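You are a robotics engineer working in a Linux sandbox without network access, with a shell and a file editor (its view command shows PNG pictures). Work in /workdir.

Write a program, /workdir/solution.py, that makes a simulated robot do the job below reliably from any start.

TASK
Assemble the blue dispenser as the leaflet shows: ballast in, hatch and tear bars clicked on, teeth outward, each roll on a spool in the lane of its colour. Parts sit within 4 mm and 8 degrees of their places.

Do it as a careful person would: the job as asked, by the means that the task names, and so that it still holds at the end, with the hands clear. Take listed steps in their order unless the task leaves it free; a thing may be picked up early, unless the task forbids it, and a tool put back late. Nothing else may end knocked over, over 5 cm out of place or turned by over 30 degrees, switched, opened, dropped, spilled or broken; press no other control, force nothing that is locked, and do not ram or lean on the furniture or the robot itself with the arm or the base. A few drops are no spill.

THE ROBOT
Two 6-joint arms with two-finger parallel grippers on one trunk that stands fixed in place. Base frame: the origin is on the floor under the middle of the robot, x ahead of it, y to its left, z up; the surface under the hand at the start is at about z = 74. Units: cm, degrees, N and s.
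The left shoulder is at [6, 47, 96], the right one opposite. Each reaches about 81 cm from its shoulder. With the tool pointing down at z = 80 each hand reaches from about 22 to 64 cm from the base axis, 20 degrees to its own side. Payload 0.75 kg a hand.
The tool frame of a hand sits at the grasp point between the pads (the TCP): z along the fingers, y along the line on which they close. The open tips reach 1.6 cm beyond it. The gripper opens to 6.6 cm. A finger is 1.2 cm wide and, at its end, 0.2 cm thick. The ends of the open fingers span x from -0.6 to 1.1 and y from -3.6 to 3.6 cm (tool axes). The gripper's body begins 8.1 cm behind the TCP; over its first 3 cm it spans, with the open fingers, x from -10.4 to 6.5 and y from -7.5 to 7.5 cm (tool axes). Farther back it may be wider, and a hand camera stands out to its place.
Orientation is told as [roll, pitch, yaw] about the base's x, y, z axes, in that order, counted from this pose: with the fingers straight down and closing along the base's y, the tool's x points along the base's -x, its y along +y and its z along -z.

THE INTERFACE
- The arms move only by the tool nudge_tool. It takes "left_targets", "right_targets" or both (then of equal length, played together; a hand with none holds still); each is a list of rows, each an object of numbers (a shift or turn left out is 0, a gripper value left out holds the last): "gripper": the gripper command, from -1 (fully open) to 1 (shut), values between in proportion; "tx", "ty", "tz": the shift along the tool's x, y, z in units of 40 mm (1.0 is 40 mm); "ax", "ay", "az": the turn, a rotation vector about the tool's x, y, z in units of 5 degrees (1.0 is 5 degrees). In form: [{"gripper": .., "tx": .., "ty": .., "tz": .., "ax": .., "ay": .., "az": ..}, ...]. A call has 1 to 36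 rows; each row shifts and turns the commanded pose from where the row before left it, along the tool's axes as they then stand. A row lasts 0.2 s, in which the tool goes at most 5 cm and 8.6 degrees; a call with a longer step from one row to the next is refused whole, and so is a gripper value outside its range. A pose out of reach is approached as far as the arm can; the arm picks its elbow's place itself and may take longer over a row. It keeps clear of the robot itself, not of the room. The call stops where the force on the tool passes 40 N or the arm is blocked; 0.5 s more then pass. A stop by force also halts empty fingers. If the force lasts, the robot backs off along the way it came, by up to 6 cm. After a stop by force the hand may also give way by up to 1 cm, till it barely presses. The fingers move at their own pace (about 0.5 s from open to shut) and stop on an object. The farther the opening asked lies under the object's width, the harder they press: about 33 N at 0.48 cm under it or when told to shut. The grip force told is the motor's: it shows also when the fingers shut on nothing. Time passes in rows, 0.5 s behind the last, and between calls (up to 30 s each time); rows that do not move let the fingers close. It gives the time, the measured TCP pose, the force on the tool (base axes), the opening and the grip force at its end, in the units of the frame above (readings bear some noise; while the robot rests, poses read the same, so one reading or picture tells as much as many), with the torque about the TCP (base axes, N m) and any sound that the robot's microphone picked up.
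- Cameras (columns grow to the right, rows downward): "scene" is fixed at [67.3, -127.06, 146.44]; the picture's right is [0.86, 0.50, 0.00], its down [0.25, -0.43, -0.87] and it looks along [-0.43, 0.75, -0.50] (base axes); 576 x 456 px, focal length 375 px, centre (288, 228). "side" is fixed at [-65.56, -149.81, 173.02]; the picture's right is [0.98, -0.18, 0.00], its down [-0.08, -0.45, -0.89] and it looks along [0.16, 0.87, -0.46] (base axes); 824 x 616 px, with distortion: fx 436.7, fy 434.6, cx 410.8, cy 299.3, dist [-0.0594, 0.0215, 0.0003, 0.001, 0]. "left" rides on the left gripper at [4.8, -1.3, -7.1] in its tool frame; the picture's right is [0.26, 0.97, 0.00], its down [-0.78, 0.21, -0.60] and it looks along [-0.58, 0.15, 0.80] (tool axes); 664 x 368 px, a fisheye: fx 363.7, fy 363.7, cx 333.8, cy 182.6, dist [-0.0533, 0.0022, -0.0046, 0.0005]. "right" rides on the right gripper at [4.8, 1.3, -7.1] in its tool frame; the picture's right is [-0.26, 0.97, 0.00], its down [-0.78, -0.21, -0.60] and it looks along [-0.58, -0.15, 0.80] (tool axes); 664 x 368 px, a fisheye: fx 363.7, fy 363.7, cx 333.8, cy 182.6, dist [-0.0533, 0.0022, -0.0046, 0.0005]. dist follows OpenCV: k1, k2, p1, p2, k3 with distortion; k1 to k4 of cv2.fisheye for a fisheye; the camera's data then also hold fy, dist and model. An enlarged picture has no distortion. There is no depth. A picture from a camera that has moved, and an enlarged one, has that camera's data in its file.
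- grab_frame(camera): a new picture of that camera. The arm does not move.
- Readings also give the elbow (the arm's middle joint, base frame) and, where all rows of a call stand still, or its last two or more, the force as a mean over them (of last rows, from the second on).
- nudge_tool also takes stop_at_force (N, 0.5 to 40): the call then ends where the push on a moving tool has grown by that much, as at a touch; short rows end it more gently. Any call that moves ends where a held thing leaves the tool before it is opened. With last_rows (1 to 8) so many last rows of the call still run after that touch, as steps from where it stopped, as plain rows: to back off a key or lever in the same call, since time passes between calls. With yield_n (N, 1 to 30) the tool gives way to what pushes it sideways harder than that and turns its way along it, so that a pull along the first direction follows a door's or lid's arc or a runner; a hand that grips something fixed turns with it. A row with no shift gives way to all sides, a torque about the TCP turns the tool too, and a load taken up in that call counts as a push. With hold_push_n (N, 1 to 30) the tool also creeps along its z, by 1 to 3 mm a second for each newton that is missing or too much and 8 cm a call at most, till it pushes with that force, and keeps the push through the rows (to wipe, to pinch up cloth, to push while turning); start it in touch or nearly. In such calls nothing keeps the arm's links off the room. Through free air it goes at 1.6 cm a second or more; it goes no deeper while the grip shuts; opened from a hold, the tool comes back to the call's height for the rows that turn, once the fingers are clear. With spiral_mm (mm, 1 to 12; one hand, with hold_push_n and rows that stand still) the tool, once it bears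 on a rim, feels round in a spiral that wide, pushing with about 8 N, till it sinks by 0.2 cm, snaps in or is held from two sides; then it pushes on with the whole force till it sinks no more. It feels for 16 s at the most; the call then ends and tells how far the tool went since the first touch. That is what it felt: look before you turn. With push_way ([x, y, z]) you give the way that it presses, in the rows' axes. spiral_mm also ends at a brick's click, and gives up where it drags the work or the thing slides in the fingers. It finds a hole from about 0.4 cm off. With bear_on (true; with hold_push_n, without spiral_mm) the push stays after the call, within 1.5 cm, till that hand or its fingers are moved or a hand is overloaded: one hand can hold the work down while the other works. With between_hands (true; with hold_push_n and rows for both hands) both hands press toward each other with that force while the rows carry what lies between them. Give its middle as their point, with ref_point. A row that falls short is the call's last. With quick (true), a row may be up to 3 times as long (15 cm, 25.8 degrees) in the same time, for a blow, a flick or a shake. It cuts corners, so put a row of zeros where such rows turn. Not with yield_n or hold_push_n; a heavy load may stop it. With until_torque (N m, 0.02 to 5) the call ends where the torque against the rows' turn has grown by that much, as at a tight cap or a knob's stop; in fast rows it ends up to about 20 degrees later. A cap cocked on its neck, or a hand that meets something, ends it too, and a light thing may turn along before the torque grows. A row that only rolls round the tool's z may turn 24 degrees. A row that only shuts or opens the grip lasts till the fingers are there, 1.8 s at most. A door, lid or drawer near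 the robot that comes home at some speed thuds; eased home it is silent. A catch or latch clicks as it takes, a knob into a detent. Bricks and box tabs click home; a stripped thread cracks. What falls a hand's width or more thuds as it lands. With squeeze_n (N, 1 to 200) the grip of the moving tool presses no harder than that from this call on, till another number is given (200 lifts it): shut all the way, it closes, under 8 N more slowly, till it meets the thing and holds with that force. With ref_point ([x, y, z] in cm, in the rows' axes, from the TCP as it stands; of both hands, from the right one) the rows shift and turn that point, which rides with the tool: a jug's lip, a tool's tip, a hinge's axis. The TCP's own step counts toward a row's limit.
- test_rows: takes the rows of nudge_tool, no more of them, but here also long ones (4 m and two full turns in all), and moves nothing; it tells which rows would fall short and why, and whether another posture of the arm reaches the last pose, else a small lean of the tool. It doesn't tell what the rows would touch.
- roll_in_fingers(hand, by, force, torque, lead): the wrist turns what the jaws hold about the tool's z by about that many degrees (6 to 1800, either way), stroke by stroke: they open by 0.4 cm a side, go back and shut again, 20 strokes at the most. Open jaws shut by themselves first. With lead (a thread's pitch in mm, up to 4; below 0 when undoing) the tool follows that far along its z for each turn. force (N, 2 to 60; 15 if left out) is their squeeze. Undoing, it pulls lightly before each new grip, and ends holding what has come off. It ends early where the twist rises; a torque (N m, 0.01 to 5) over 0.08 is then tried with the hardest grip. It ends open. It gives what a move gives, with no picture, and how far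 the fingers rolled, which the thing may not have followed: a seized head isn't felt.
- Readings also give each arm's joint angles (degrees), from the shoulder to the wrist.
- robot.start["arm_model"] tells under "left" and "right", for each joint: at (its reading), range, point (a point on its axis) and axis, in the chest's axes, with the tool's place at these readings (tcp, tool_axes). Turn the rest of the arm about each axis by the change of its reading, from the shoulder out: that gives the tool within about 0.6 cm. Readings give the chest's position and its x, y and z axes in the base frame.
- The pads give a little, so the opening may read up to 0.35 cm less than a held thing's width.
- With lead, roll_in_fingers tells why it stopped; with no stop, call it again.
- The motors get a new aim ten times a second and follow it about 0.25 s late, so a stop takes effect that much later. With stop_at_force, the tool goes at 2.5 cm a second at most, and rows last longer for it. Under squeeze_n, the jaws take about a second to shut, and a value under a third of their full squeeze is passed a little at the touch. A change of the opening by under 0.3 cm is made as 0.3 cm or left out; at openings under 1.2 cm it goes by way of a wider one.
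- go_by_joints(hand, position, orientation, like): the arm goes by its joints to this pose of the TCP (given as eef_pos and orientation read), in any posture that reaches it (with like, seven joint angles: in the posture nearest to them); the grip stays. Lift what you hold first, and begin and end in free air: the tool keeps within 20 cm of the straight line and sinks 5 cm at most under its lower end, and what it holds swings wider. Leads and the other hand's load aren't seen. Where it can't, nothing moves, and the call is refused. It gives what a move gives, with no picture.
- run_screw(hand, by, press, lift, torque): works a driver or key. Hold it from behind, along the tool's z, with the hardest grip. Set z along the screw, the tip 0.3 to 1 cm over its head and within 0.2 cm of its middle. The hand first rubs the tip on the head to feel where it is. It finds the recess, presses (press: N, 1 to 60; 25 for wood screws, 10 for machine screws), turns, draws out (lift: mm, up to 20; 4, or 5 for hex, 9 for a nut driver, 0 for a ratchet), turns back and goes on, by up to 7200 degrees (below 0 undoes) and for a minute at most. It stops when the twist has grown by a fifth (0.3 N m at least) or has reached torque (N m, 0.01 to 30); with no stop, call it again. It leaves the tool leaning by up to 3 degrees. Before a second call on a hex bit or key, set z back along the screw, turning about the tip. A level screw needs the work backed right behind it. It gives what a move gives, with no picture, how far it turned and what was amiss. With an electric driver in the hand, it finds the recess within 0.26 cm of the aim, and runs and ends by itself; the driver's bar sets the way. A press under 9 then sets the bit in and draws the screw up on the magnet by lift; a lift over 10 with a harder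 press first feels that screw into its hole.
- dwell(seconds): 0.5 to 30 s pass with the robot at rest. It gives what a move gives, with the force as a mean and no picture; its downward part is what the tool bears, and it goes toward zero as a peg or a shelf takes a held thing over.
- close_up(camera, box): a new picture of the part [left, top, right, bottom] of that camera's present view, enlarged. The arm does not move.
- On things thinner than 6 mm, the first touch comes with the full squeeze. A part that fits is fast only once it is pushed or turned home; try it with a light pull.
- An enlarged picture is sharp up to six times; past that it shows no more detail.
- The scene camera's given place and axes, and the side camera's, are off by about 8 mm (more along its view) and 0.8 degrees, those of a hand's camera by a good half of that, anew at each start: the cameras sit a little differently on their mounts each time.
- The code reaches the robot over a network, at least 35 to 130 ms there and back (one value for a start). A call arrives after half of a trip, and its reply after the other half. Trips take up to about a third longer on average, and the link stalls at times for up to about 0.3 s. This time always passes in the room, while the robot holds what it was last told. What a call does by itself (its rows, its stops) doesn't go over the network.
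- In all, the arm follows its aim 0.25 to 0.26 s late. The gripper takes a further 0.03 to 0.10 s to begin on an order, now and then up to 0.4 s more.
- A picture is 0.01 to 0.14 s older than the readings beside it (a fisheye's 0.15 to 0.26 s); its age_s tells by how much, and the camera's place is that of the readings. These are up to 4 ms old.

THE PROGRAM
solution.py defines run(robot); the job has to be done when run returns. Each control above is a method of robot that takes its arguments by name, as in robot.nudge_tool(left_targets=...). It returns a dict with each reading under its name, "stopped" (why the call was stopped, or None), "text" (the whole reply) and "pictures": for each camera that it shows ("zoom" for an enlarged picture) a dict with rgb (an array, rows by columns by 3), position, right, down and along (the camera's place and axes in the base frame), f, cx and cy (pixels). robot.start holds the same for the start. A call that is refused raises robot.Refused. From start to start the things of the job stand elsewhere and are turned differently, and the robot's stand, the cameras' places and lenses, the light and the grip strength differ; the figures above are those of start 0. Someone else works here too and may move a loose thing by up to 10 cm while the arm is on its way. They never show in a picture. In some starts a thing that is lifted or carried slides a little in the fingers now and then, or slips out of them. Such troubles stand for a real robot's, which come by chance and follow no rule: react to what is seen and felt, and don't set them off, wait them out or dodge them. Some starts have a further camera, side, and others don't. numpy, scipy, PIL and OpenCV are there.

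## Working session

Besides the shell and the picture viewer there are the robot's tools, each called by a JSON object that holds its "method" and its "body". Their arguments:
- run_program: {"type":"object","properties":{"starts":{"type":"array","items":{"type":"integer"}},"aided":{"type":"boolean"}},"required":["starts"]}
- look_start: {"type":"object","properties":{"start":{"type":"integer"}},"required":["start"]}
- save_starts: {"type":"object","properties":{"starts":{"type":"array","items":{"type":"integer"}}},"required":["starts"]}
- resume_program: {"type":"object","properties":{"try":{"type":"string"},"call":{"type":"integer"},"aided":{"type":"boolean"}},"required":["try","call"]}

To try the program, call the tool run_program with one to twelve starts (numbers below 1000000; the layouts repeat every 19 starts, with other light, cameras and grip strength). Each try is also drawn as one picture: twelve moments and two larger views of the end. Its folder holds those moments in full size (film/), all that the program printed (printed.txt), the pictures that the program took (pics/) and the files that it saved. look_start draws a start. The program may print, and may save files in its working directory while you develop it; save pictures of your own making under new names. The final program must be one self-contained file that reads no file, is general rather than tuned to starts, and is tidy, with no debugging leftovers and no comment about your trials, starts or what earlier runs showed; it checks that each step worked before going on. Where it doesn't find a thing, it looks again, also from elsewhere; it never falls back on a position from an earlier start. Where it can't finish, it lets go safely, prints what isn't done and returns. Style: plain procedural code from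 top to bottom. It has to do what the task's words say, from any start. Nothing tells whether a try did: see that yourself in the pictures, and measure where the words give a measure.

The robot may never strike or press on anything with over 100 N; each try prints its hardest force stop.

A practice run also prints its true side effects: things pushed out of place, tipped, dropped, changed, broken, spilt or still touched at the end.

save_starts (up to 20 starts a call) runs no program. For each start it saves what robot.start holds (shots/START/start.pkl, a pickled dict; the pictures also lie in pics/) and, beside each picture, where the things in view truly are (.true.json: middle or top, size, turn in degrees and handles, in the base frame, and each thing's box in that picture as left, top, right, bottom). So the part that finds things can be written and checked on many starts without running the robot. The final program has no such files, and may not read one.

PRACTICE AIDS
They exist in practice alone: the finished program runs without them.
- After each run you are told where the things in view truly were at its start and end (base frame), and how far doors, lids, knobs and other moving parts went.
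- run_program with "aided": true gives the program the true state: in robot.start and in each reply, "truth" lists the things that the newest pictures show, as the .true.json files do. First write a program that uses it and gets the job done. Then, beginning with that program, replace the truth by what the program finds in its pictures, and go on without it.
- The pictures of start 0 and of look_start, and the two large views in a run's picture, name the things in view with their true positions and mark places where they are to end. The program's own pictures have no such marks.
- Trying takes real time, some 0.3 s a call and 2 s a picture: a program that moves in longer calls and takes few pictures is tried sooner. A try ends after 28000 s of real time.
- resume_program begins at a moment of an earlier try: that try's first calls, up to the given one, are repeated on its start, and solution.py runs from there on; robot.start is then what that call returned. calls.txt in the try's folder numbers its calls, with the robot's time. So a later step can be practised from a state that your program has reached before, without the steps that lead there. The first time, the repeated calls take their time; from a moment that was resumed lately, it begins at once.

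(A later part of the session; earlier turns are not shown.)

View /workdir/v/a.png

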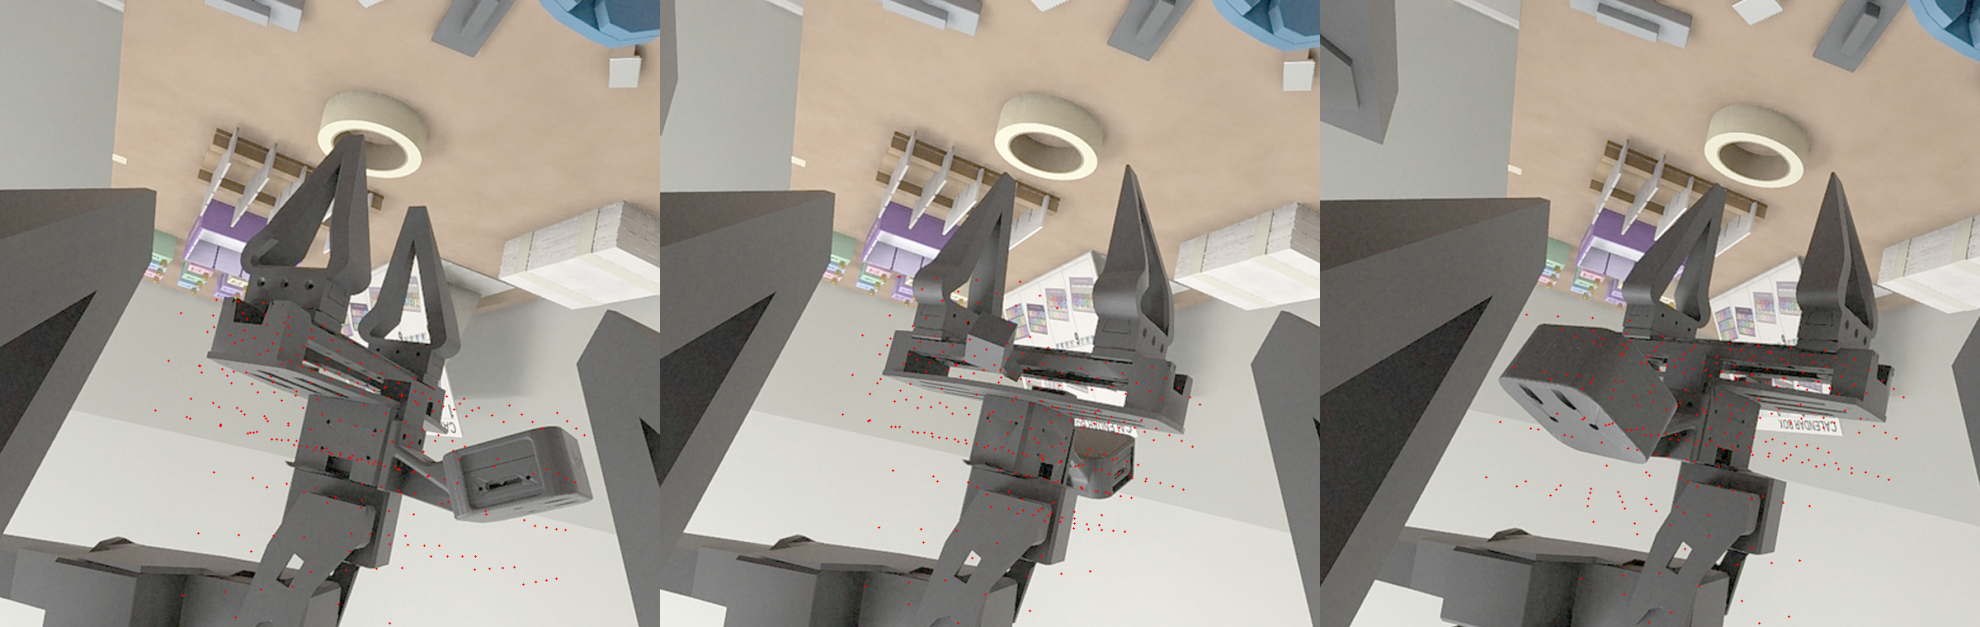

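```bash
cd /workdir && ls && wc -l src/*.py && cat src/a_core.py
```

```text
an1.py
an2.py
an3.py
an3.txt
an4.py
an5.py
ba1.py
ba2.py
body1.py
body_fit.pkl
build.sh
cal_obs.pkl
cp.py
dev.py
exp.py
fing1.py
fing2.py
grid.py
kin0.py
lay.py
ld.py
lib0.py
lib1.py
mkcp.py
mont.py
off1.py
pf1.py
pf2.py
pf3.py
pf4.py
pfit.py
pics
pv.py
runs
shots
solution.py
src
start0
t1.py
t2.py
t3.py
v
vis1.py
x1.py
x2.py
x3.py
x4.py
x5.py
x6.py
  245 src/a_core.py
  277 src/b_edges.py
   75 src/c_calib.py
  127 src/d_room.py
   29 src/e_look.py
  151 src/f_plan.py
  904 total
"""Assembles the three-lane tape dispenser with two arms and their hand cameras. Units: cm, degrees, N."""
import itertools

import cv2
import numpy as np
from scipy import ndimage
from scipy.optimize import least_squares
from scipy.spatial import ConvexHull, cKDTree
from scipy.spatial.transform import Rotation

TABLE = 74.0
HANDS = ("right", "left")
OTHER = {"right": "left", "left": "right"}
DOWN = np.diag([-1.0, 1.0, -1.0])   # tool axes with the fingers straight down
OPEN = 6.6
TIP = np.array([0.33, 0.0, 1.5])    # middle between the fingertips, in the tool frame

STATE = {}                          # the robot, its last reply, the things found
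ARM = {}                            # for each hand: calibration, joints, command, load


class Trouble(Exception):
    """A step that did not work."""


# ---------------------------------------------------------------- poses

inv = np.linalg.inv
norm = np.linalg.norm


def pose(place=(0, 0, 0), axes=np.eye(3)):
    T = np.eye(4)
    T[:3, :3] = axes
    T[:3, 3] = place
    return T


def turn(axis, degrees):
    c, s = np.cos(np.radians(degrees)), np.sin(np.radians(degrees))
    if axis == "x":
        return np.array([[1, 0, 0], [0, c, -s], [0, s, c]])
    if axis == "y":
        return np.array([[c, 0, s], [0, 1, 0], [-s, 0, c]])
    return np.array([[c, -s, 0], [s, c, 0], [0, 0, 1]])


def apply(T, points):
    return np.asarray(points, float) @ T[:3, :3].T + T[:3, 3]


def from_six(six):
    return pose(six[:3], Rotation.from_rotvec(np.radians(six[3:6])).as_matrix())


def to_six(T):
    return np.r_[T[:3, 3], Rotation.from_matrix(T[:3, :3]).as_rotvec(degrees=True)]


def lifted(T, height):
    return pose((0, 0, height)) @ T


def heading(vector):
    return np.degrees(np.arctan2(vector[1], vector[0]))


def flat(x, y, yaw, z=TABLE):
    return pose((x, y, z), turn("z", yaw))


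def gap(A, B):
    """Distance and angle between two poses."""
    six = to_six(inv(A) @ B)
    return norm(six[:3]), norm(six[3:])


def straight(A, B, step=1.0):
    six = to_six(inv(A) @ B)
    count = max(1, int(np.ceil(max(norm(six[:3]) / step, norm(six[3:]) / (2 * step)))))
    return [A @ from_six(six * i / count) for i in range(1, count + 1)]


# ---------------------------------------------------------------- the arms' kinematics

SHOULDER = {"left": np.array([6.0, 47.0, 96.0]), "right": np.array([6.0, -47.0, 96.0])}
AXES = "zyyzyz"
LINKS = np.array([[0, 0, 0], [5.955, 0, 30], [0, 0, 30], [0, 0, 0], [0, 0, 19.97], [0, 0, 0]])
LINK_MASS = np.array([0, 0.79, 0.32, 0.41, 0.115, 0.55])
LINK_MIDDLE = np.array([[0, 0, 0], [2, 0, 20], [0, 0, 10.5], [0, 0, -5], [0, 0, 4.7], [-1, 0, -8]])
JOINT_MIN = np.array([-100, -60, 24, -150, 12, -168])
JOINT_MAX = np.array([100, 66, 165, 150, 121, 168])


def forward(hand, q):
    """Tool pose, the joints' places and axes, and the gravity torque on each joint."""
    R, p = np.eye(3), SHOULDER[hand]
    axes, places, middles = [], [], []
    for axis, angle, link, middle in zip(AXES, q, LINKS, LINK_MIDDLE):
        axes.append(R[:, "xyz".index(axis)])
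        places.append(p)
        R = R @ turn(axis, angle)
        middles.append(p + R @ middle)
        p = p + R @ link
    axes, places = np.array(axes), np.array(places)
    mass = np.cumsum(LINK_MASS[::-1])[::-1, None]
    lever = np.cumsum((np.array(middles) * LINK_MASS[:, None])[::-1], axis=0)[::-1] - places * mass
    return pose(p, R), places, axes, 0.0981 * (axes[:, 1] * lever[:, 0] - axes[:, 0] * lever[:, 1])


def backward(hand, T):
    """Joint angles for a tool pose, or None beyond the arm's length."""
    wrist = T[:3, 3] - LINKS[4, 2] * T[:3, 2] - SHOULDER[hand]
    out, upper, fore = np.hypot(wrist[0], wrist[1]), norm(LINKS[1]), LINKS[2, 2]
    cosine = (wrist @ wrist - upper ** 2 - fore ** 2) / (2 * upper * fore)
    if abs(cosine) > 1:
        return None
    bend, crank = np.arccos(cosine), np.arctan2(LINKS[1, 0], LINKS[1, 2])
    lean = np.arctan2(out, wrist[2]) - np.arctan2(fore * np.sin(bend), upper + fore * cosine) - crank
    q = [heading(wrist), np.degrees(lean), np.degrees(bend + crank)]
    M = (turn("z", q[0]) @ turn("y", q[1] + q[2])).T @ T[:3, :3]
    return np.r_[q, heading(M[:2, 2]), np.degrees(np.arccos(np.clip(M[2, 2], -1, 1))), heading((-M[2, 0], M[2, 1]))]


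def true_pose(hand, q, calibration=None):
    """Where the fingers are at these joint readings."""
    offset, flex, flange = ARM[hand]["calibration"] if calibration is None else calibration
    return forward(hand, q + offset + flex * forward(hand, q)[3])[0] @ from_six(flange)


def joints_for(hand, T):
    """The joint readings that bring the fingers to T, or None where the arm can't."""
    offset, flex, flange = ARM[hand]["calibration"]
    q = backward(hand, T @ inv(from_six(flange)))
    if q is None:
        return None
    q = q - offset - flex * forward(hand, q - offset)[3]
    return q if np.all(q > JOINT_MIN) and np.all(q < JOINT_MAX) else None


def tool(hand):
    return true_pose(hand, ARM[hand]["q"])


def read_pose(reply, hand):
    axes = Rotation.from_euler("xyz", reply[hand + "_orientation"], degrees=True).as_matrix() @ DOWN
    return pose(reply[hand + "_eef_pos"], axes)


def take_readings(reply):
    STATE["reply"] = reply
    for hand in HANDS:
        q = backward(hand, read_pose(reply, hand))
        if q is not None:
            ARM[hand]["q"] = q
        ARM[hand]["opening"] = reply[hand + "_opening"]


# ---------------------------------------------------------------- motion against the joints' friction

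SLACK = np.array([0.33, 2.4, 0.75, 0.5, 0.8, 0.5])        # dead band of each joint
SAG = np.array([0.0, -0.6, 0.28, 0.0, -0.2, -0.05])       # middle of that band
STICK = np.array([0.06, 0.04, 0.1, 0.2, 0.12, 0.3])       # steps too small to be worth a joint's jump
BACK = np.array([0.8, 3.2, 1.4, 1.2, 1.6, 1.2])           # enough to get each joint moving the other way


def send(hand, commands, opening=None, **options):
    """Plays commanded joint angles as rows of nudge_tool; returns why it stopped, or None."""
    arm = ARM[hand]
    rows, T = [], forward(hand, arm["command"])[0]
    for command in commands:
        for target in straight(T, forward(hand, command)[0], 4.2):
            six = to_six(inv(T) @ target) / [4, 4, 4, 5, 5, 5]
            rows.append(dict(zip(("tx", "ty", "tz", "ax", "ay", "az"), six.tolist())))
            T = target
    if opening is not None:
        rows[0]["gripper"] = float(np.clip(1 - opening / 3.3, -1, 1))
    arm["command"] = commands[-1]
    for first in range(0, len(rows), 35):
        reply = STATE["robot"].nudge_tool(**{hand + "_targets": rows[first:first + 35] + [{}]}, **options)
        take_readings(reply)
        if reply["stopped"]:
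            forget_command(hand)
            return reply["stopped"]
    return None


def forget_command(hand):
    """After a stop or a push the command lies somewhere in the dead band."""
    ARM[hand]["command"] = ARM[hand]["q"] + SAG
    ARM[hand]["side"] = np.zeros(6)


def follow(hand, path, opening=None, **options):
    """Moves through joint readings, crossing each joint's dead band where it turns back."""
    arm = ARM[hand]
    reached, lag, side = arm["q"].copy(), arm["command"] - arm["q"], arm["side"].copy()
    commands = []
    for q in path:
        moves = np.abs(q - reached) > STICK
        new_side = np.where(moves, np.sign(q - reached), side)
        lag = lag + (new_side - side) * SLACK / 2
        reached, side = np.where(moves, q, reached), new_side
        commands.append(reached + lag)
    arm["side"] = side
    return send(hand, commands, opening, **options)


def settle(hand, T, within=0.06, tries=10, point=TIP, way=(0, 0, -1)):
    """Backs off and comes in again along way until a point of the tool is that near; returns its miss."""
    arm = ARM[hand]
    goal, behind = joints_for(hand, T), joints_for(hand, pose(-0.5 * np.array(way)) @ T)
    if goal is None or behind is None:
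        raise Trouble("a pose is out of reach")
    side = np.where((np.abs(goal - behind) > 0.05) | (arm["side"] == 0), np.copysign(1, goal - behind), arm["side"])
    for attempt in range(tries + 1):
        miss = apply(T, point) - apply(tool(hand), point)
        across = norm(miss - way * np.array(miss @ way))
        left = max(across, abs(miss @ way) / 2.5, gap(tool(hand), T)[1] / 12)
        if left < within * (1 + attempt / tries) or attempt == tries:
            return left
        aim = arm["command"] + (side - arm["side"]) * SLACK / 2 + (goal - arm["q"]) * (1 if attempt < 2 else 0.55)
        arm["side"] = side
        if send(hand, [aim - side * BACK * share for share in (1, 1, 0.5, 0.25, 0)]):
            return left


def slide(hand, T, opening=None, step=1.0, **options):
    """Moves the fingers along a straight line."""
    path = [joints_for(hand, P) for P in straight(tool(hand), T, step)]
    if any(q is None for q in path):
        raise Trouble("a straight move is out of reach")
    return follow(hand, path, opening, **options)


def joint_line(hand, a, b, step=3.0):
    distance, angle = gap(forward(hand, a)[0], forward(hand, b)[0])
    count = 1 + int(max(distance / step, angle / (2 * step), np.abs(b - a).max() / (2 * step)))
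    return [a + (b - a) * i / count for i in range(1, count + 1)]


def grip(hand, opening, **options):
    send(hand, [ARM[hand]["command"]] * 4, opening, **options)
    return ARM[hand]["opening"]
```

```bash
cd /workdir && cat src/b_edges.py
```

```text
# ---------------------------------------------------------------- shapes, as convex solids with edges

def box(x0, x1, y0, y1, z0, z1):
    return [(x, y, z) for x in (x0, x1) for y in (y0, y1) for z in (z0, z1)]


def slab(x0, x1, outline):
    return [(x, y, z) for x in (x0, x1) for y, z in outline]


def loop(points):
    return [(points[i - 1], points[i]) for i in range(len(points))]


def circle(radius, z, count=48):
    return [(radius * np.cos(a), radius * np.sin(a), z) for a in np.arange(count) * 2 * np.pi / count]


def faces(solid):
    planes = ConvexHull(np.array(solid, float)).equations
    return planes[np.unique(planes.round(4), axis=0, return_index=True)[1]]


def shape(solids, lines=(), rounded=(), step=0.2):
    """Points along the edges of solids and along drawn lines; rounded solids only hide what is behind."""
    planes = [faces(solid) for solid in solids]
    edges = [(a, b, True) for a, b in lines]
    for solid, own in zip(solids, planes):
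        touching = np.abs(np.array(solid) @ own[:, :3].T + own[:, 3]) < 1e-3
        for i, j in itertools.combinations(range(len(solid)), 2):
            shared = own[touching[i] & touching[j], :3]
            if len(shared) == 2 and shared[0] @ shared[1] < 0.85:
                edges.append((solid[i], solid[j], False))
    points, ways, drawn = [], [], []
    for a, b, is_line in edges:
        a, b = np.array(a, float), np.array(b, float)
        count = max(1, int(norm(b - a) / step))
        points += [a + (b - a) * (k + 0.5) / count for k in range(count)]
        ways += [(b - a) / norm(b - a)] * count
        drawn += [is_line] * count
    points, ways = np.array(points), np.array(ways)
    u = np.cross(ways, [0.31, 0.57, 0.76])
    u /= norm(u, axis=1, keepdims=True)
    filled = np.zeros(len(points))
    for a in np.arange(24) * np.pi / 12 if solids else ():
        probe = points + 0.02 * (np.cos(a) * u + np.sin(a) * np.cross(ways, u))
        filled += np.any([(probe @ own[:, :3].T + own[:, 3]).max(1) < 0 for own in planes], axis=0)
    real = np.array(drawn) | ((np.abs(filled - 12) > 1.5) & (filled < 22))
    return {"points": points[real], "ways": ways[real], "planes": planes + [faces(solid) for solid in rounded]}


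def thinned(model, keep):
    return dict(model, points=model["points"][keep], ways=model["ways"][keep])


def hidden(planes, points, eye):
    result = np.zeros(len(points), bool)
    rays = eye - points
    for own in planes:
        outside, rate = points @ own[:, :3].T + own[:, 3] + 0.03, rays @ own[:, :3].T
        along = -outside / np.where(np.abs(rate) < 1e-9, 1e-9, rate)
        result |= np.where(rate < 0, along, 0).max(1).clip(0) < np.where(rate >= 0, along, 1).min(1).clip(None, 1)
    return result


def fingers(opening, length, margin=0.0):
    """The two wedge-shaped fingers in the tool frame."""
    return [[(TIP[0] + x, side * (opening / 2 + y), TIP[2] - back + (0 if back else margin))
             for back in (0, length)
             for x in (0.5 + 0.192 * back + margin, -0.5 - 0.363 * back - margin)
             for y in (-0.01 + 0.101 * back - margin, 0.175 + 0.443 * back + margin)] for side in (-1, 1)]


def body_shape():
    half, end, deck, floor, wall, notch = 8.9, 10.75, 3.79, 1.02, 1.75, 2.45
    solids = [box(-half, half, -end, end, 0, floor), box(-half, half, -end, -6.88, floor, deck),
              box(-half, half, -3.84, -2.37, floor, deck), box(-half, -5.03, -6.88, -3.84, floor, deck),
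              box(5.03, half, -6.88, -3.84, floor, deck)]
    front = [(-2.37, floor), (-2.37, 4.55), (-0.7, 6.71), (1.13, 8.55), (2.67, 9.13)]
    back = [(4.85, 9.13), (6.38, 8.88), (8.94, 7.36), (end, 4.02), (end, floor)]
    lines = []
    for x in LANES:
        solids.append(slab(x - 1.79, x + 1.79, [(-end, deck), (-10.46, 6.99), (-8.58, 6.99), (-7.99, deck)]))
        solids.append(box(x - 1.07, x + 1.07, -9.8, -9.25, 6.99, 7.55))
        for a, b in ((x - wall, x - notch), (x + wall, x + notch)):
            solids.append(slab(a, b, front + [(3.3, 8.1), (3.3, floor)]))
            solids.append(slab(a, b, back + [(4.23, floor), (4.23, 8.1)]))
            solids.append(box(a, b, 3.3, 4.23, floor, 6.52))
        lines += loop([(x - 1.51, -3.19, deck), (x + 1.51, -3.19, deck), (x + 1.51, -2.45, deck), (x - 1.51, -2.45, deck)])
        lines += loop([(x - 1.63, -end, 0.95), (x + 1.63, -end, 0.95), (x + 1.63, -end, 2.8), (x - 1.63, -end, 2.8)])
    borders = [-half] + [x + side * notch for x in LANES for side in (-1, 1)] + [half]
    solids += [slab(a, b, front + back) for a, b in zip(borders[::2], borders[1::2])]
    return shape(solids, lines)


def tube(inner, outer, z0, z1, count=16):
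    rims = [circle(radius, z, count) for radius in (inner / np.cos(np.pi / count), outer) for z in (z0, z1)]
    return [[rim[i - 1] for rim in rims] + [rim[i] for rim in rims] for i in range(count)]


def round_shape(circles, rounded, drums):
    """Circles (radius, height) on both faces of a thing that is alike either way up; drums show an outline."""
    rims = [np.array(circle(radius, side * z, int(16 + 24 * radius))) for radius, z in circles for side in (-1, 1)]
    points = np.vstack(rims)
    ways = np.cross([0, 0, 1], points)
    return dict(points=points, ways=ways / norm(ways, axis=1, keepdims=True), drums=drums,
                planes=[faces(solid) for solid in rounded])


def bar_shape():
    teeth = [(0.1505 * (i - 11), -1.395 if i % 2 else -1.245, 1.11) for i in range(23)]
    model = shape([box(-1.695, 1.695, -0.785, 0.785, 0, 1.11), box(-1.695, 1.695, -1.23, -0.785, 0.91, 1.11)],
                  list(zip(teeth, teeth[1:])), step=0.1)
    return thinned(model, np.abs(model["points"][:, 1] + 1.23) > 1e-3)


LANES = (-5.61, 0.0, 5.61)
ROLL_EDGES, ROLL_WALL = [(5.41, 1.5), (4.06, 1.5), (3.82, 1.5)], tube(3.82, 5.41, -1.5, 1.5)
SPOOL_EDGES = [(3.59, 1.5), (3.3, 1.5), (3.3, 0.2), (0.8, 0.2), (0.8, 1.5), (0.32, 2.2)]
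SPOOL_CORE = [circle(radius, -z, 16) + circle(radius, z, 16) for radius, z in ((3.5, 0.2), (0.8, 1.5), (0.4, 2.1))]
STUBS = [(0.4, -2.1, -1.6), (0.4, 1.6, 2.1)]
MODELS = {"body": body_shape(), "bar": bar_shape(),
          "ballast": shape([box(-4.885, 4.885, -1.385, 1.385, 0, 1.18), box(-2.48, 2.48, -0.585, 0.585, 1.18, 2.08)]),
          "hatch": shape([box(-4.88, 4.88, -1.43, 1.43, 0, 0.45), box(-5.37, 5.37, -1.865, 1.865, 0.45, 0.73),
                          box(-2.125, 2.125, -0.575, 0.575, 0.73, 1.8)]),
          "board": shape([box(-3.6, 3.6, -14, 14, 0, 1.2)], step=0.4),
          "roll": round_shape(ROLL_EDGES, ROLL_WALL, [(5.41, -1.4, 1.4)]),
          "spool": round_shape(SPOOL_EDGES + [(3.75, 1.34)], tube(3.3, 3.62, -1.5, 1.5) + SPOOL_CORE
                               + tube(3.5, 3.75, -1.3, 1.3, 12), [(3.75, -1.2, 1.2)] + STUBS),
          "reel": round_shape(ROLL_EDGES + SPOOL_EDGES, tube(3.3, 5.41, -1.5, 1.5) + SPOOL_CORE,
                              [(5.41, -1.4, 1.4)] + STUBS)}


# ---------------------------------------------------------------- pictures, and fitting shapes to them

def project(picture, points):
    """Pixels of points given in the camera's axes."""
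    x, y, z = np.atleast_2d(points).T
    if picture.get("model") == "fisheye":
        radius = np.hypot(x, y) + 1e-9
        angle, k = np.arctan2(radius, z), picture["dist"]
        scale = angle * (1 + k[0] * angle ** 2 + k[1] * angle ** 4 + k[2] * angle ** 6 + k[3] * angle ** 8) / radius
    else:
        scale = 1 / np.maximum(z, 1e-3)
    return np.c_[picture["cx"] + picture["f"] * scale * x, picture["cy"] + picture.get("fy", picture["f"]) * scale * y]


def prepared(hand, picture):
    """Adds what the fits need: the camera's true pose, a smoothed copy, and what stands before the lens."""
    arm = ARM[hand]
    return dict(picture, hand=hand, q=arm["q"], camera=tool(hand) @ arm["mount"], maps={},
                smooth=cv2.GaussianBlur(np.sqrt(picture["rgb"].astype(np.float32) + 10), (0, 0), 0.8),
                screens=[(arm["mount"], [faces(solid) for solid in fingers(arm["opening"], 8.0, 0.06)])])


def wide_view(hand):
    return prepared(hand, STATE["robot"].grab_frame(camera=hand)["pictures"][hand])


def close_view(hand, points, margin=15):
    """An enlarged picture that takes in these points of the room."""
    lens = ARM[hand]["lens"]
    width, height = lens["size"]
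    pixels = project(lens, apply(inv(tool(hand) @ ARM[hand]["mount"]), np.atleast_2d(points)))
    low, high = pixels.min(0).clip(0, (width, height)), pixels.max(0).clip(0, (width, height))
    half = int(np.clip((high - low).max() / 2 + margin, 40, height / 2))
    u, v = ((low + high) / 2).clip(half, (width - half, height - half)).astype(int).tolist()
    reply = STATE["robot"].close_up(camera=hand, box=[u - half, v - half, u + half, v + half])
    return prepared(hand, reply["pictures"]["zoom"])


def in_sight(picture, points):
    """Which points (camera axes) lie in the picture with nothing before them."""
    height, width = picture["rgb"].shape[:2]
    pixels = project(picture, points)
    seen = (points[:, 2] > 1) & np.all((pixels > 3) & (pixels < (width - 4, height - 4)), axis=1)
    for frame, planes in picture["screens"]:
        seen[seen] = ~hidden(planes, apply(frame, points[seen]), frame[:3, 3])
    return seen


def visible(model, picture, T):
    eye = inv(T)[:3, 3]
    for radius, z0, z1 in model.get("drums", ()):
        if norm(eye[:2]) > radius + 0.5:
            spread = np.degrees(np.arccos(radius / norm(eye[:2])))
            sides = [turn("z", heading(eye) + side * spread) @ (radius, 0, z)
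                     for side in (-1, 1) for z in np.arange(z0, z1, 0.1)]
            model = dict(model, points=np.vstack([model["points"], sides]),
                         ways=np.vstack([model["ways"], [(0, 0, 1)] * len(sides)]))
    seen = in_sight(picture, apply(T, model["points"]))
    seen[seen] = ~hidden(model["planes"], model["points"][seen], eye)
    return thinned(model, seen)


def edge_pixels(model, picture, T):
    pixels = project(picture, apply(T, model["points"]))
    along = project(picture, apply(T, model["points"] + 0.01 * model["ways"])) - pixels
    return pixels, along / (norm(along, axis=1, keepdims=True) + 1e-9)


def nearest_edges(model, picture, T, reach):
    """For each model point the image edge beside it: its pixel, its normal and its strength."""
    pixels, along = edge_pixels(model, picture, T)
    normal, steps = np.c_[-along[:, 1], along[:, 0]], np.arange(-reach - 2, reach + 3)
    profile = 0
    for shift in range(-2, 3):
        at = ((pixels + shift * along)[:, None] + steps[None, :, None] * normal[:, None]).astype(np.float32)
        profile = profile + cv2.remap(picture["smooth"], at[..., 0], at[..., 1], cv2.INTER_LINEAR,
                                      borderMode=cv2.BORDER_REPLICATE) / 5
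    slope = norm(profile[:, 2:] - profile[:, :-2], axis=2)
    before, here, after = slope[:, :-2], slope[:, 1:-1], slope[:, 2:]
    strength = np.where((here >= before) & (here > after) & (here > 0.15), np.minimum(here / 0.8, 1), 0)
    offset = steps[2:-2] + (0.5 * (before - after) / np.minimum(before - 2 * here + after, -1e-6)).clip(-1, 1)
    best = np.arange(len(pixels)), (strength * np.exp(-0.5 * (steps[2:-2] / (0.6 * reach)) ** 2)).argmax(1)
    return pixels + normal * offset[best][:, None], normal, strength[best]


def fit(model, picture, T, spread, reaches=(12, 9, 7, 5, 4, 3, 3), anchor=None):
    """Draws the pose T (camera axes) onto the picture's edges. It may leave its anchor by about spread
    along and about the model's axes. Returns the share of edge points that match, and the pose."""
    anchor = T if anchor is None else anchor
    six, prior = to_six(inv(anchor) @ T), np.diag(4 / np.square(spread))
    for reach in reaches:
        seen = visible(model, picture, anchor @ from_six(six))
        if len(seen["points"]) < 12:
            return 0.0, T
        found, normal, strength = nearest_edges(seen, picture, anchor @ from_six(six), reach)

        def misses(at):
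            return ((found - project(picture, apply(anchor @ from_six(at), seen["points"]))) * normal).sum(1)

        for _ in range(3):
            miss = misses(six)
            slopes = np.array([(miss - misses(six + 1e-3 * unit)) / 1e-3 for unit in np.eye(6)]).T
            weight = strength / (1 + (miss / (0.25 * reach)) ** 2) ** 2
            six = six + np.linalg.solve(slopes.T @ (slopes * weight[:, None]) + prior,
                                        slopes.T @ (weight * miss) - prior @ six)
    return np.mean(strength * (np.abs(misses(six)) < 0.4 * reaches[-1])), anchor @ from_six(six)


def edge_maps(picture, shrink):
    """How strongly an edge of each of eight directions passes through each pixel of a shrunk picture."""
    if shrink not in picture["maps"]:
        small = cv2.resize(picture["smooth"], None, fx=1 / shrink, fy=1 / shrink, interpolation=cv2.INTER_AREA)
        gx, gy = cv2.Sobel(small, cv2.CV_32F, 1, 0) / 4, cv2.Sobel(small, cv2.CV_32F, 0, 1) / 4
        maps = []
        for angle in np.arange(8, dtype=np.float32) * np.float32(np.pi / 8):
            across = norm(gx * np.cos(angle) + gy * np.sin(angle), axis=2)
            along = norm(gy * np.cos(angle) - gx * np.sin(angle), axis=2)
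            edge = np.clip(across - 1.5 * along - 0.1, 0, 0.6) / 0.6
            maps.append(cv2.GaussianBlur(edge, (0, 0), 1.2) - cv2.GaussianBlur(edge, (0, 0), 6))
        picture["maps"][shrink] = np.array(maps)
    return picture["maps"][shrink]


def search(model, picture, guesses, reach, shrink=3):
    """Shifts each guess across the picture by up to reach pixels; returns them, best match first."""
    reach = max(1, int(reach / shrink))
    maps = np.pad(edge_maps(picture, shrink), ((0, 0), (reach + 1,) * 2, (reach + 1,) * 2))
    sample = thinned(model, np.random.default_rng(0).permutation(len(model["points"]))[:750])
    results = []
    for T in guesses:
        seen = visible(sample, picture, T)
        if len(seen["points"]) < 12:
            continue
        pixels, along = edge_pixels(seen, picture, T)
        bins = np.round(np.arctan2(along[:, 0], -along[:, 1]) % np.pi / (np.pi / 8)).astype(int) % 8
        corners = np.round((pixels + 0.5) / shrink + 0.5).astype(int)
        score = sum(maps[b, v:v + 2 * reach + 1, u:u + 2 * reach + 1] for b, (u, v) in zip(bins, corners))
        dv, du = (np.array(np.unravel_index(score.argmax(), score.shape)) - reach) * shrink
        middle = apply(T, seen["points"]).mean(0)
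        shift = np.array([du, dv, 0]) * middle[2] / picture["f"]
        results.append((score.max() / (len(bins) + 20), pose(shift) @ T))
    return [T for _, T in sorted(results, key=lambda result: -result[0])]
```

```bash
cd /workdir && cat src/c_calib.py src/d_room.py
```

```text
# ---------------------------------------------------------------- the hand cameras and the joints' offsets

FLEX = np.array([0, 0, 0, 0.5, 0.35, 0])     # degrees per N m of gravity torque
FREE = (5, 5, 5, 10, 10, 10)


def wake_up(robot):
    """Reads the start and finds each camera's place on its hand from the fingers in its picture."""
    STATE.clear()
    STATE.update(robot=robot, things=[], sightings=[])
    for hand in HANDS:
        ARM[hand] = dict(calibration=np.array([np.zeros(6), FLEX, np.zeros(6)]), holds=None)
    take_readings(robot.start)
    for hand in HANDS:
        arm, lens = ARM[hand], robot.start["pictures"][hand]
        arm["command"], arm["side"] = arm["q"].copy(), np.zeros(6)
        camera = pose(lens["position"], np.array([lens["right"], lens["down"], lens["along"]]).T)
        arm["mount"] = from_six(to_six(inv(read_pose(robot.start, hand)) @ camera))
        arm["lens"] = dict(lens, rgb=None, size=lens["rgb"].shape[1::-1])
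        find_fingers(hand, lens)


def find_fingers(hand, lens):
    arm = ARM[hand]
    picture = dict(prepared(hand, lens), screens=[])
    model = shape(fingers(arm["opening"], 3.6), step=0.08)
    model = thinned(model, model["points"][:, 2] > -1.9)
    guesses = [pose((0, 0, depth)) @ inv(arm["mount"]) for depth in np.arange(-1.5, 1.6, 0.3)]
    fits = [fit(model, picture, T, (5, 5, 5, 0.25, 0.25, 0.25)) for T in search(model, picture, guesses, 50, 2)[:3]]
    quality, T = max(fits, key=lambda result: result[0])
    if quality > 0.5:
        arm["mount"] = inv(T)
    return quality


def sight_body(picture, guess, reach=70):
    """The body's pose in the camera's axes, from a guess in the room that may be some degrees off."""
    T = inv(picture["camera"]) @ guess
    middle = apply(T, (0, 0, 4))
    guesses = [pose(middle * (scale - 1), Rotation.from_rotvec(middle / norm(middle) * np.radians(a)).as_matrix()) @ T
               for a in range(-6, 7, 2) for scale in (0.96, 1, 1.04)]
    fits = [fit(MODELS["body"], picture, T, FREE, (14, 10, 10, 7, 7, 5, 5, 3, 3))
            for T in search(MODELS["body"], picture, guesses, reach)[:2]]
    return max(fits, key=lambda result: result[0], default=(0, None))


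def calibrate(body):
    """Fits both arms' joint offsets and the body's place to all sightings of the body."""
    prior = np.array([np.zeros(6), FLEX, np.zeros(6)])
    spread = np.array([[1.5, 0.5, 0.5, 2.5, 2.5, 2.5], [0, 0.02, 0.08, 0.25, 0.2, 0], [0.05, 0.05, 0.08, 0.2, 0.2, 0]])

    def unpack(x):
        return body @ flat(*x[:3], z=0), dict(zip(HANDS, prior + spread * x[3:].reshape(2, 3, 6)))

    def misses(x):
        place, calibration = unpack(x)
        rows = [to_six(inv(true_pose(hand, q, calibration[hand])) @ place @ inv(ARM[hand]["mount"] @ T))
                for hand, q, T in STATE["sightings"]]
        return np.r_[np.ravel(np.array(rows) / [0.04, 0.04, 0.04, 0.12, 0.12, 0.12]), x[3:]]

    result = least_squares(misses, np.zeros(39), max_nfev=4)
    result = least_squares(misses, result.x, loss="cauchy", f_scale=3, max_nfev=6)
    place, calibration = unpack(result.x)
    for hand in HANDS:
        ARM[hand]["calibration"] = calibration[hand]
    return place, np.abs(result.fun[:-36]).reshape(-1, 6).max(1)


def view_pose(hand, point, distance, axes):
    """The tool pose with these axes from which the camera sees a point above the fingertips."""
    mount = ARM[hand]["mount"]
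    ray = axes @ mount[:3, :3] @ np.array([0, -0.1, 1])
    return pose(np.asarray(point) - distance * ray / norm(ray) - axes @ mount[:3, 3], axes)


# ---------------------------------------------------------------- what stands on the table, and ways round it

CELL, CORNER, GRID = 0.5, np.array([0.0, -95.0]), (230, 360)
BULK = {"body": [(8.9, -10.75, -2.3, 3.8), (7.5, -10.75, -8.0, 8.2), (8.9, -2.4, -0.7, 6.8), (8.9, -0.7, 9.0, 9.2),
                 (8.9, 9.0, 10.75, 7.4)],
        "ballast": [(4.9, -1.4, 1.4, 2.1)], "hatch": [(5.4, -1.9, 1.9, 1.8)], "bar": [(1.7, -1.0, 1.0, 1.1)],
        "board": [(3.6, -14.0, 14.0, 1.2)]}
ROUND = {"roll": (5.4, 1.5), "spool": (3.75, 1.5), "reel": (5.4, 1.5)}


def lattice(x0, x1, y0, y1, z0, z1, step=2.0):
    sides = [np.linspace(a, b, 1 + int(np.ceil((b - a) / step))) for a, b in ((x0, x1), (y0, y1), (z0, z1))]
    return [p for p in itertools.product(*sides) if any(v in (side[0], side[-1]) for v, side in zip(p, sides))]


GRIPPER = np.array(lattice(-3.5, 3.5, -7.5, 7.5, -12, -8) + lattice(3.5, 6.5, -3, 3, -11, -6)
                   + lattice(-10.5, -3.5, -2.5, 2.5, -15, -9) + lattice(-3, 3, -4, 4, -22, -14, 3))


def cells(points):
    return np.clip(np.round((np.asarray(points)[..., :2] - CORNER) / CELL).astype(int), 0, np.array(GRID) - 1)


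def hulls(thing):
    """Corner points of the blocks that a thing fills, in its own frame."""
    if thing["kind"] in ROUND:
        drums = [ROUND[thing["kind"]]] + [(0.4, 2.2)] * (thing["kind"] != "roll")
        return [circle(radius, -half, 16) + circle(radius, half, 16) for radius, half in drums]
    return [box(-half, half, y0, y1, 0, top) for half, y0, y1, top in BULK[thing["kind"]]]


def heights(margin, without=()):
    """How high the room is filled over each cell of the table, widened by a margin."""
    result = np.full(GRID, TABLE, np.float32)
    result[:int(18.5 / CELL)] = 83.5        # the robot's own platform
    result = np.maximum(result, STATE.get("clutter", TABLE))
    for thing in STATE["things"]:
        if any(thing is other for other in without) or thing.get("hand"):
            continue
        for corners in hulls(thing):
            points = apply(thing["T"], corners)
            mask = cv2.fillConvexPoly(np.zeros(GRID, np.uint8), cv2.convexHull(cells(points)[:, ::-1].astype(np.int32)), 1)
            result = np.where(mask, np.maximum(result, np.float32(points[:, 2].max())), result)
    size = 2 * int(round(margin / CELL)) + 1
    return cv2.dilate(result, cv2.getStructuringElement(cv2.MORPH_ELLIPSE, (size, size)))


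def hand_points(opening, load=None):
    """Points over the gripper, the fingers and a held thing, in the tool frame."""
    corners = np.array(fingers(opening, 1.0)).reshape(2, 2, 4, 3)
    rims = np.concatenate([corners, (corners[:, :, [0, 1]] + corners[:, :, [2, 3]]) / 2], axis=2)
    points = [GRIPPER] + [(rims[:, 0] + back * (rims[:, 1] - rims[:, 0])).reshape(-1, 3)
                          for back in (0, 0.4, 0.8, 1.3, 1.9, 2.6, 3.4, 4.2, 5, 6, 7, 8)]
    if load is not None:
        points += [apply(load["in_hand"], corners) for corners in hulls(load)]
    return np.vstack(points)


def arm_points(hand, q, points):
    """The hand's points in the room, and those of the forearm's underside."""
    offset = ARM[hand]["calibration"][0]
    T, places = forward(hand, q + offset)[:2]
    forearm = np.linspace(places[2], places[4], 8)
    return np.vstack([apply(T, points), forearm - (0, 0, 4), forearm + (0, 0, 2)])


def headroom(points, ground):
    return (points[:, 2] - ground[tuple(cells(points).T)]).min()


def route(hand, start, goal, opening):
    """Joint readings from start to goal that keep clear of the room and the other arm, or None."""
    own = hand_points(opening, ARM[hand]["holds"])
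    other = ARM[OTHER[hand]]
    neighbour = cKDTree(arm_points(OTHER[hand], other["q"], hand_points(other["opening"], other["holds"])))
    ground = heights(2.0)

    def room(q):
        points = arm_points(hand, q, own)
        return min(headroom(points, ground), neighbour.query(points, distance_upper_bound=9)[0].min() - 2)

    first, last = room(start), room(goal)

    def clear(path):
        for q in path:
            allowed = min(3.5, first - 0.3 + np.abs(q - start).max() / 8, last - 0.3 + np.abs(q - goal).max() / 8)
            if room(q) < allowed:
                return False
        return True

    def raised(q, height):
        T = true_pose(hand, q)
        inward = np.r_[(SHOULDER[hand] - T[:3, 3])[:2], 0]
        options = (joints_for(hand, pose(inward / norm(inward) * pull + (0, 0, height)) @ T) for pull in (0, 2, 5, 9))
        return next((option for option in options if option is not None), q)

    ways = [[]] + [[raised(start, up), raised(goal, over)] for up, over in ((4, 4), (8, 8), (13, 6), (6, 13), (14, 14), (20, 20))]
    for lean, height in itertools.product(((0, 80), (-20, 95), (10, 60)), (6, 12)):
        ways.append([raised(start, height)] + [np.r_[q[0], lean, q[3], 90, q[5]] for q in (start, goal)] + [raised(goal, height)])
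    for way in ways:
        stops = [start] + way + [goal]
        path = [q for a, b in zip(stops, stops[1:]) for q in joint_line(hand, a, b)]
        if clear(path):
            return path
    return None


def travel(hand, T, opening=None):
    """Brings the fingers to T through free air."""
    arm, goal = ARM[hand], joints_for(hand, T)
    if goal is None:
        raise Trouble("a pose is out of reach")
    for _ in range(3):
        path = route(hand, arm["q"], goal, max(arm["opening"], opening or 0))
        if path is None:
            raise Trouble("there is no free way for the %s arm" % hand)
        far = np.abs(path[-1] - path[max(0, len(path) - 4)]) > 1
        if not follow(hand, path + [goal], opening):
            arm["command"] = np.where(far, arm["q"] + SAG + arm["side"] * SLACK / 2, arm["command"])
            return
    raise Trouble("the %s arm is held up on its way" % hand)


def park(hand):
    travel(hand, pose((29, np.sign(SHOULDER[hand][1]) * 42, 98), DOWN))
```

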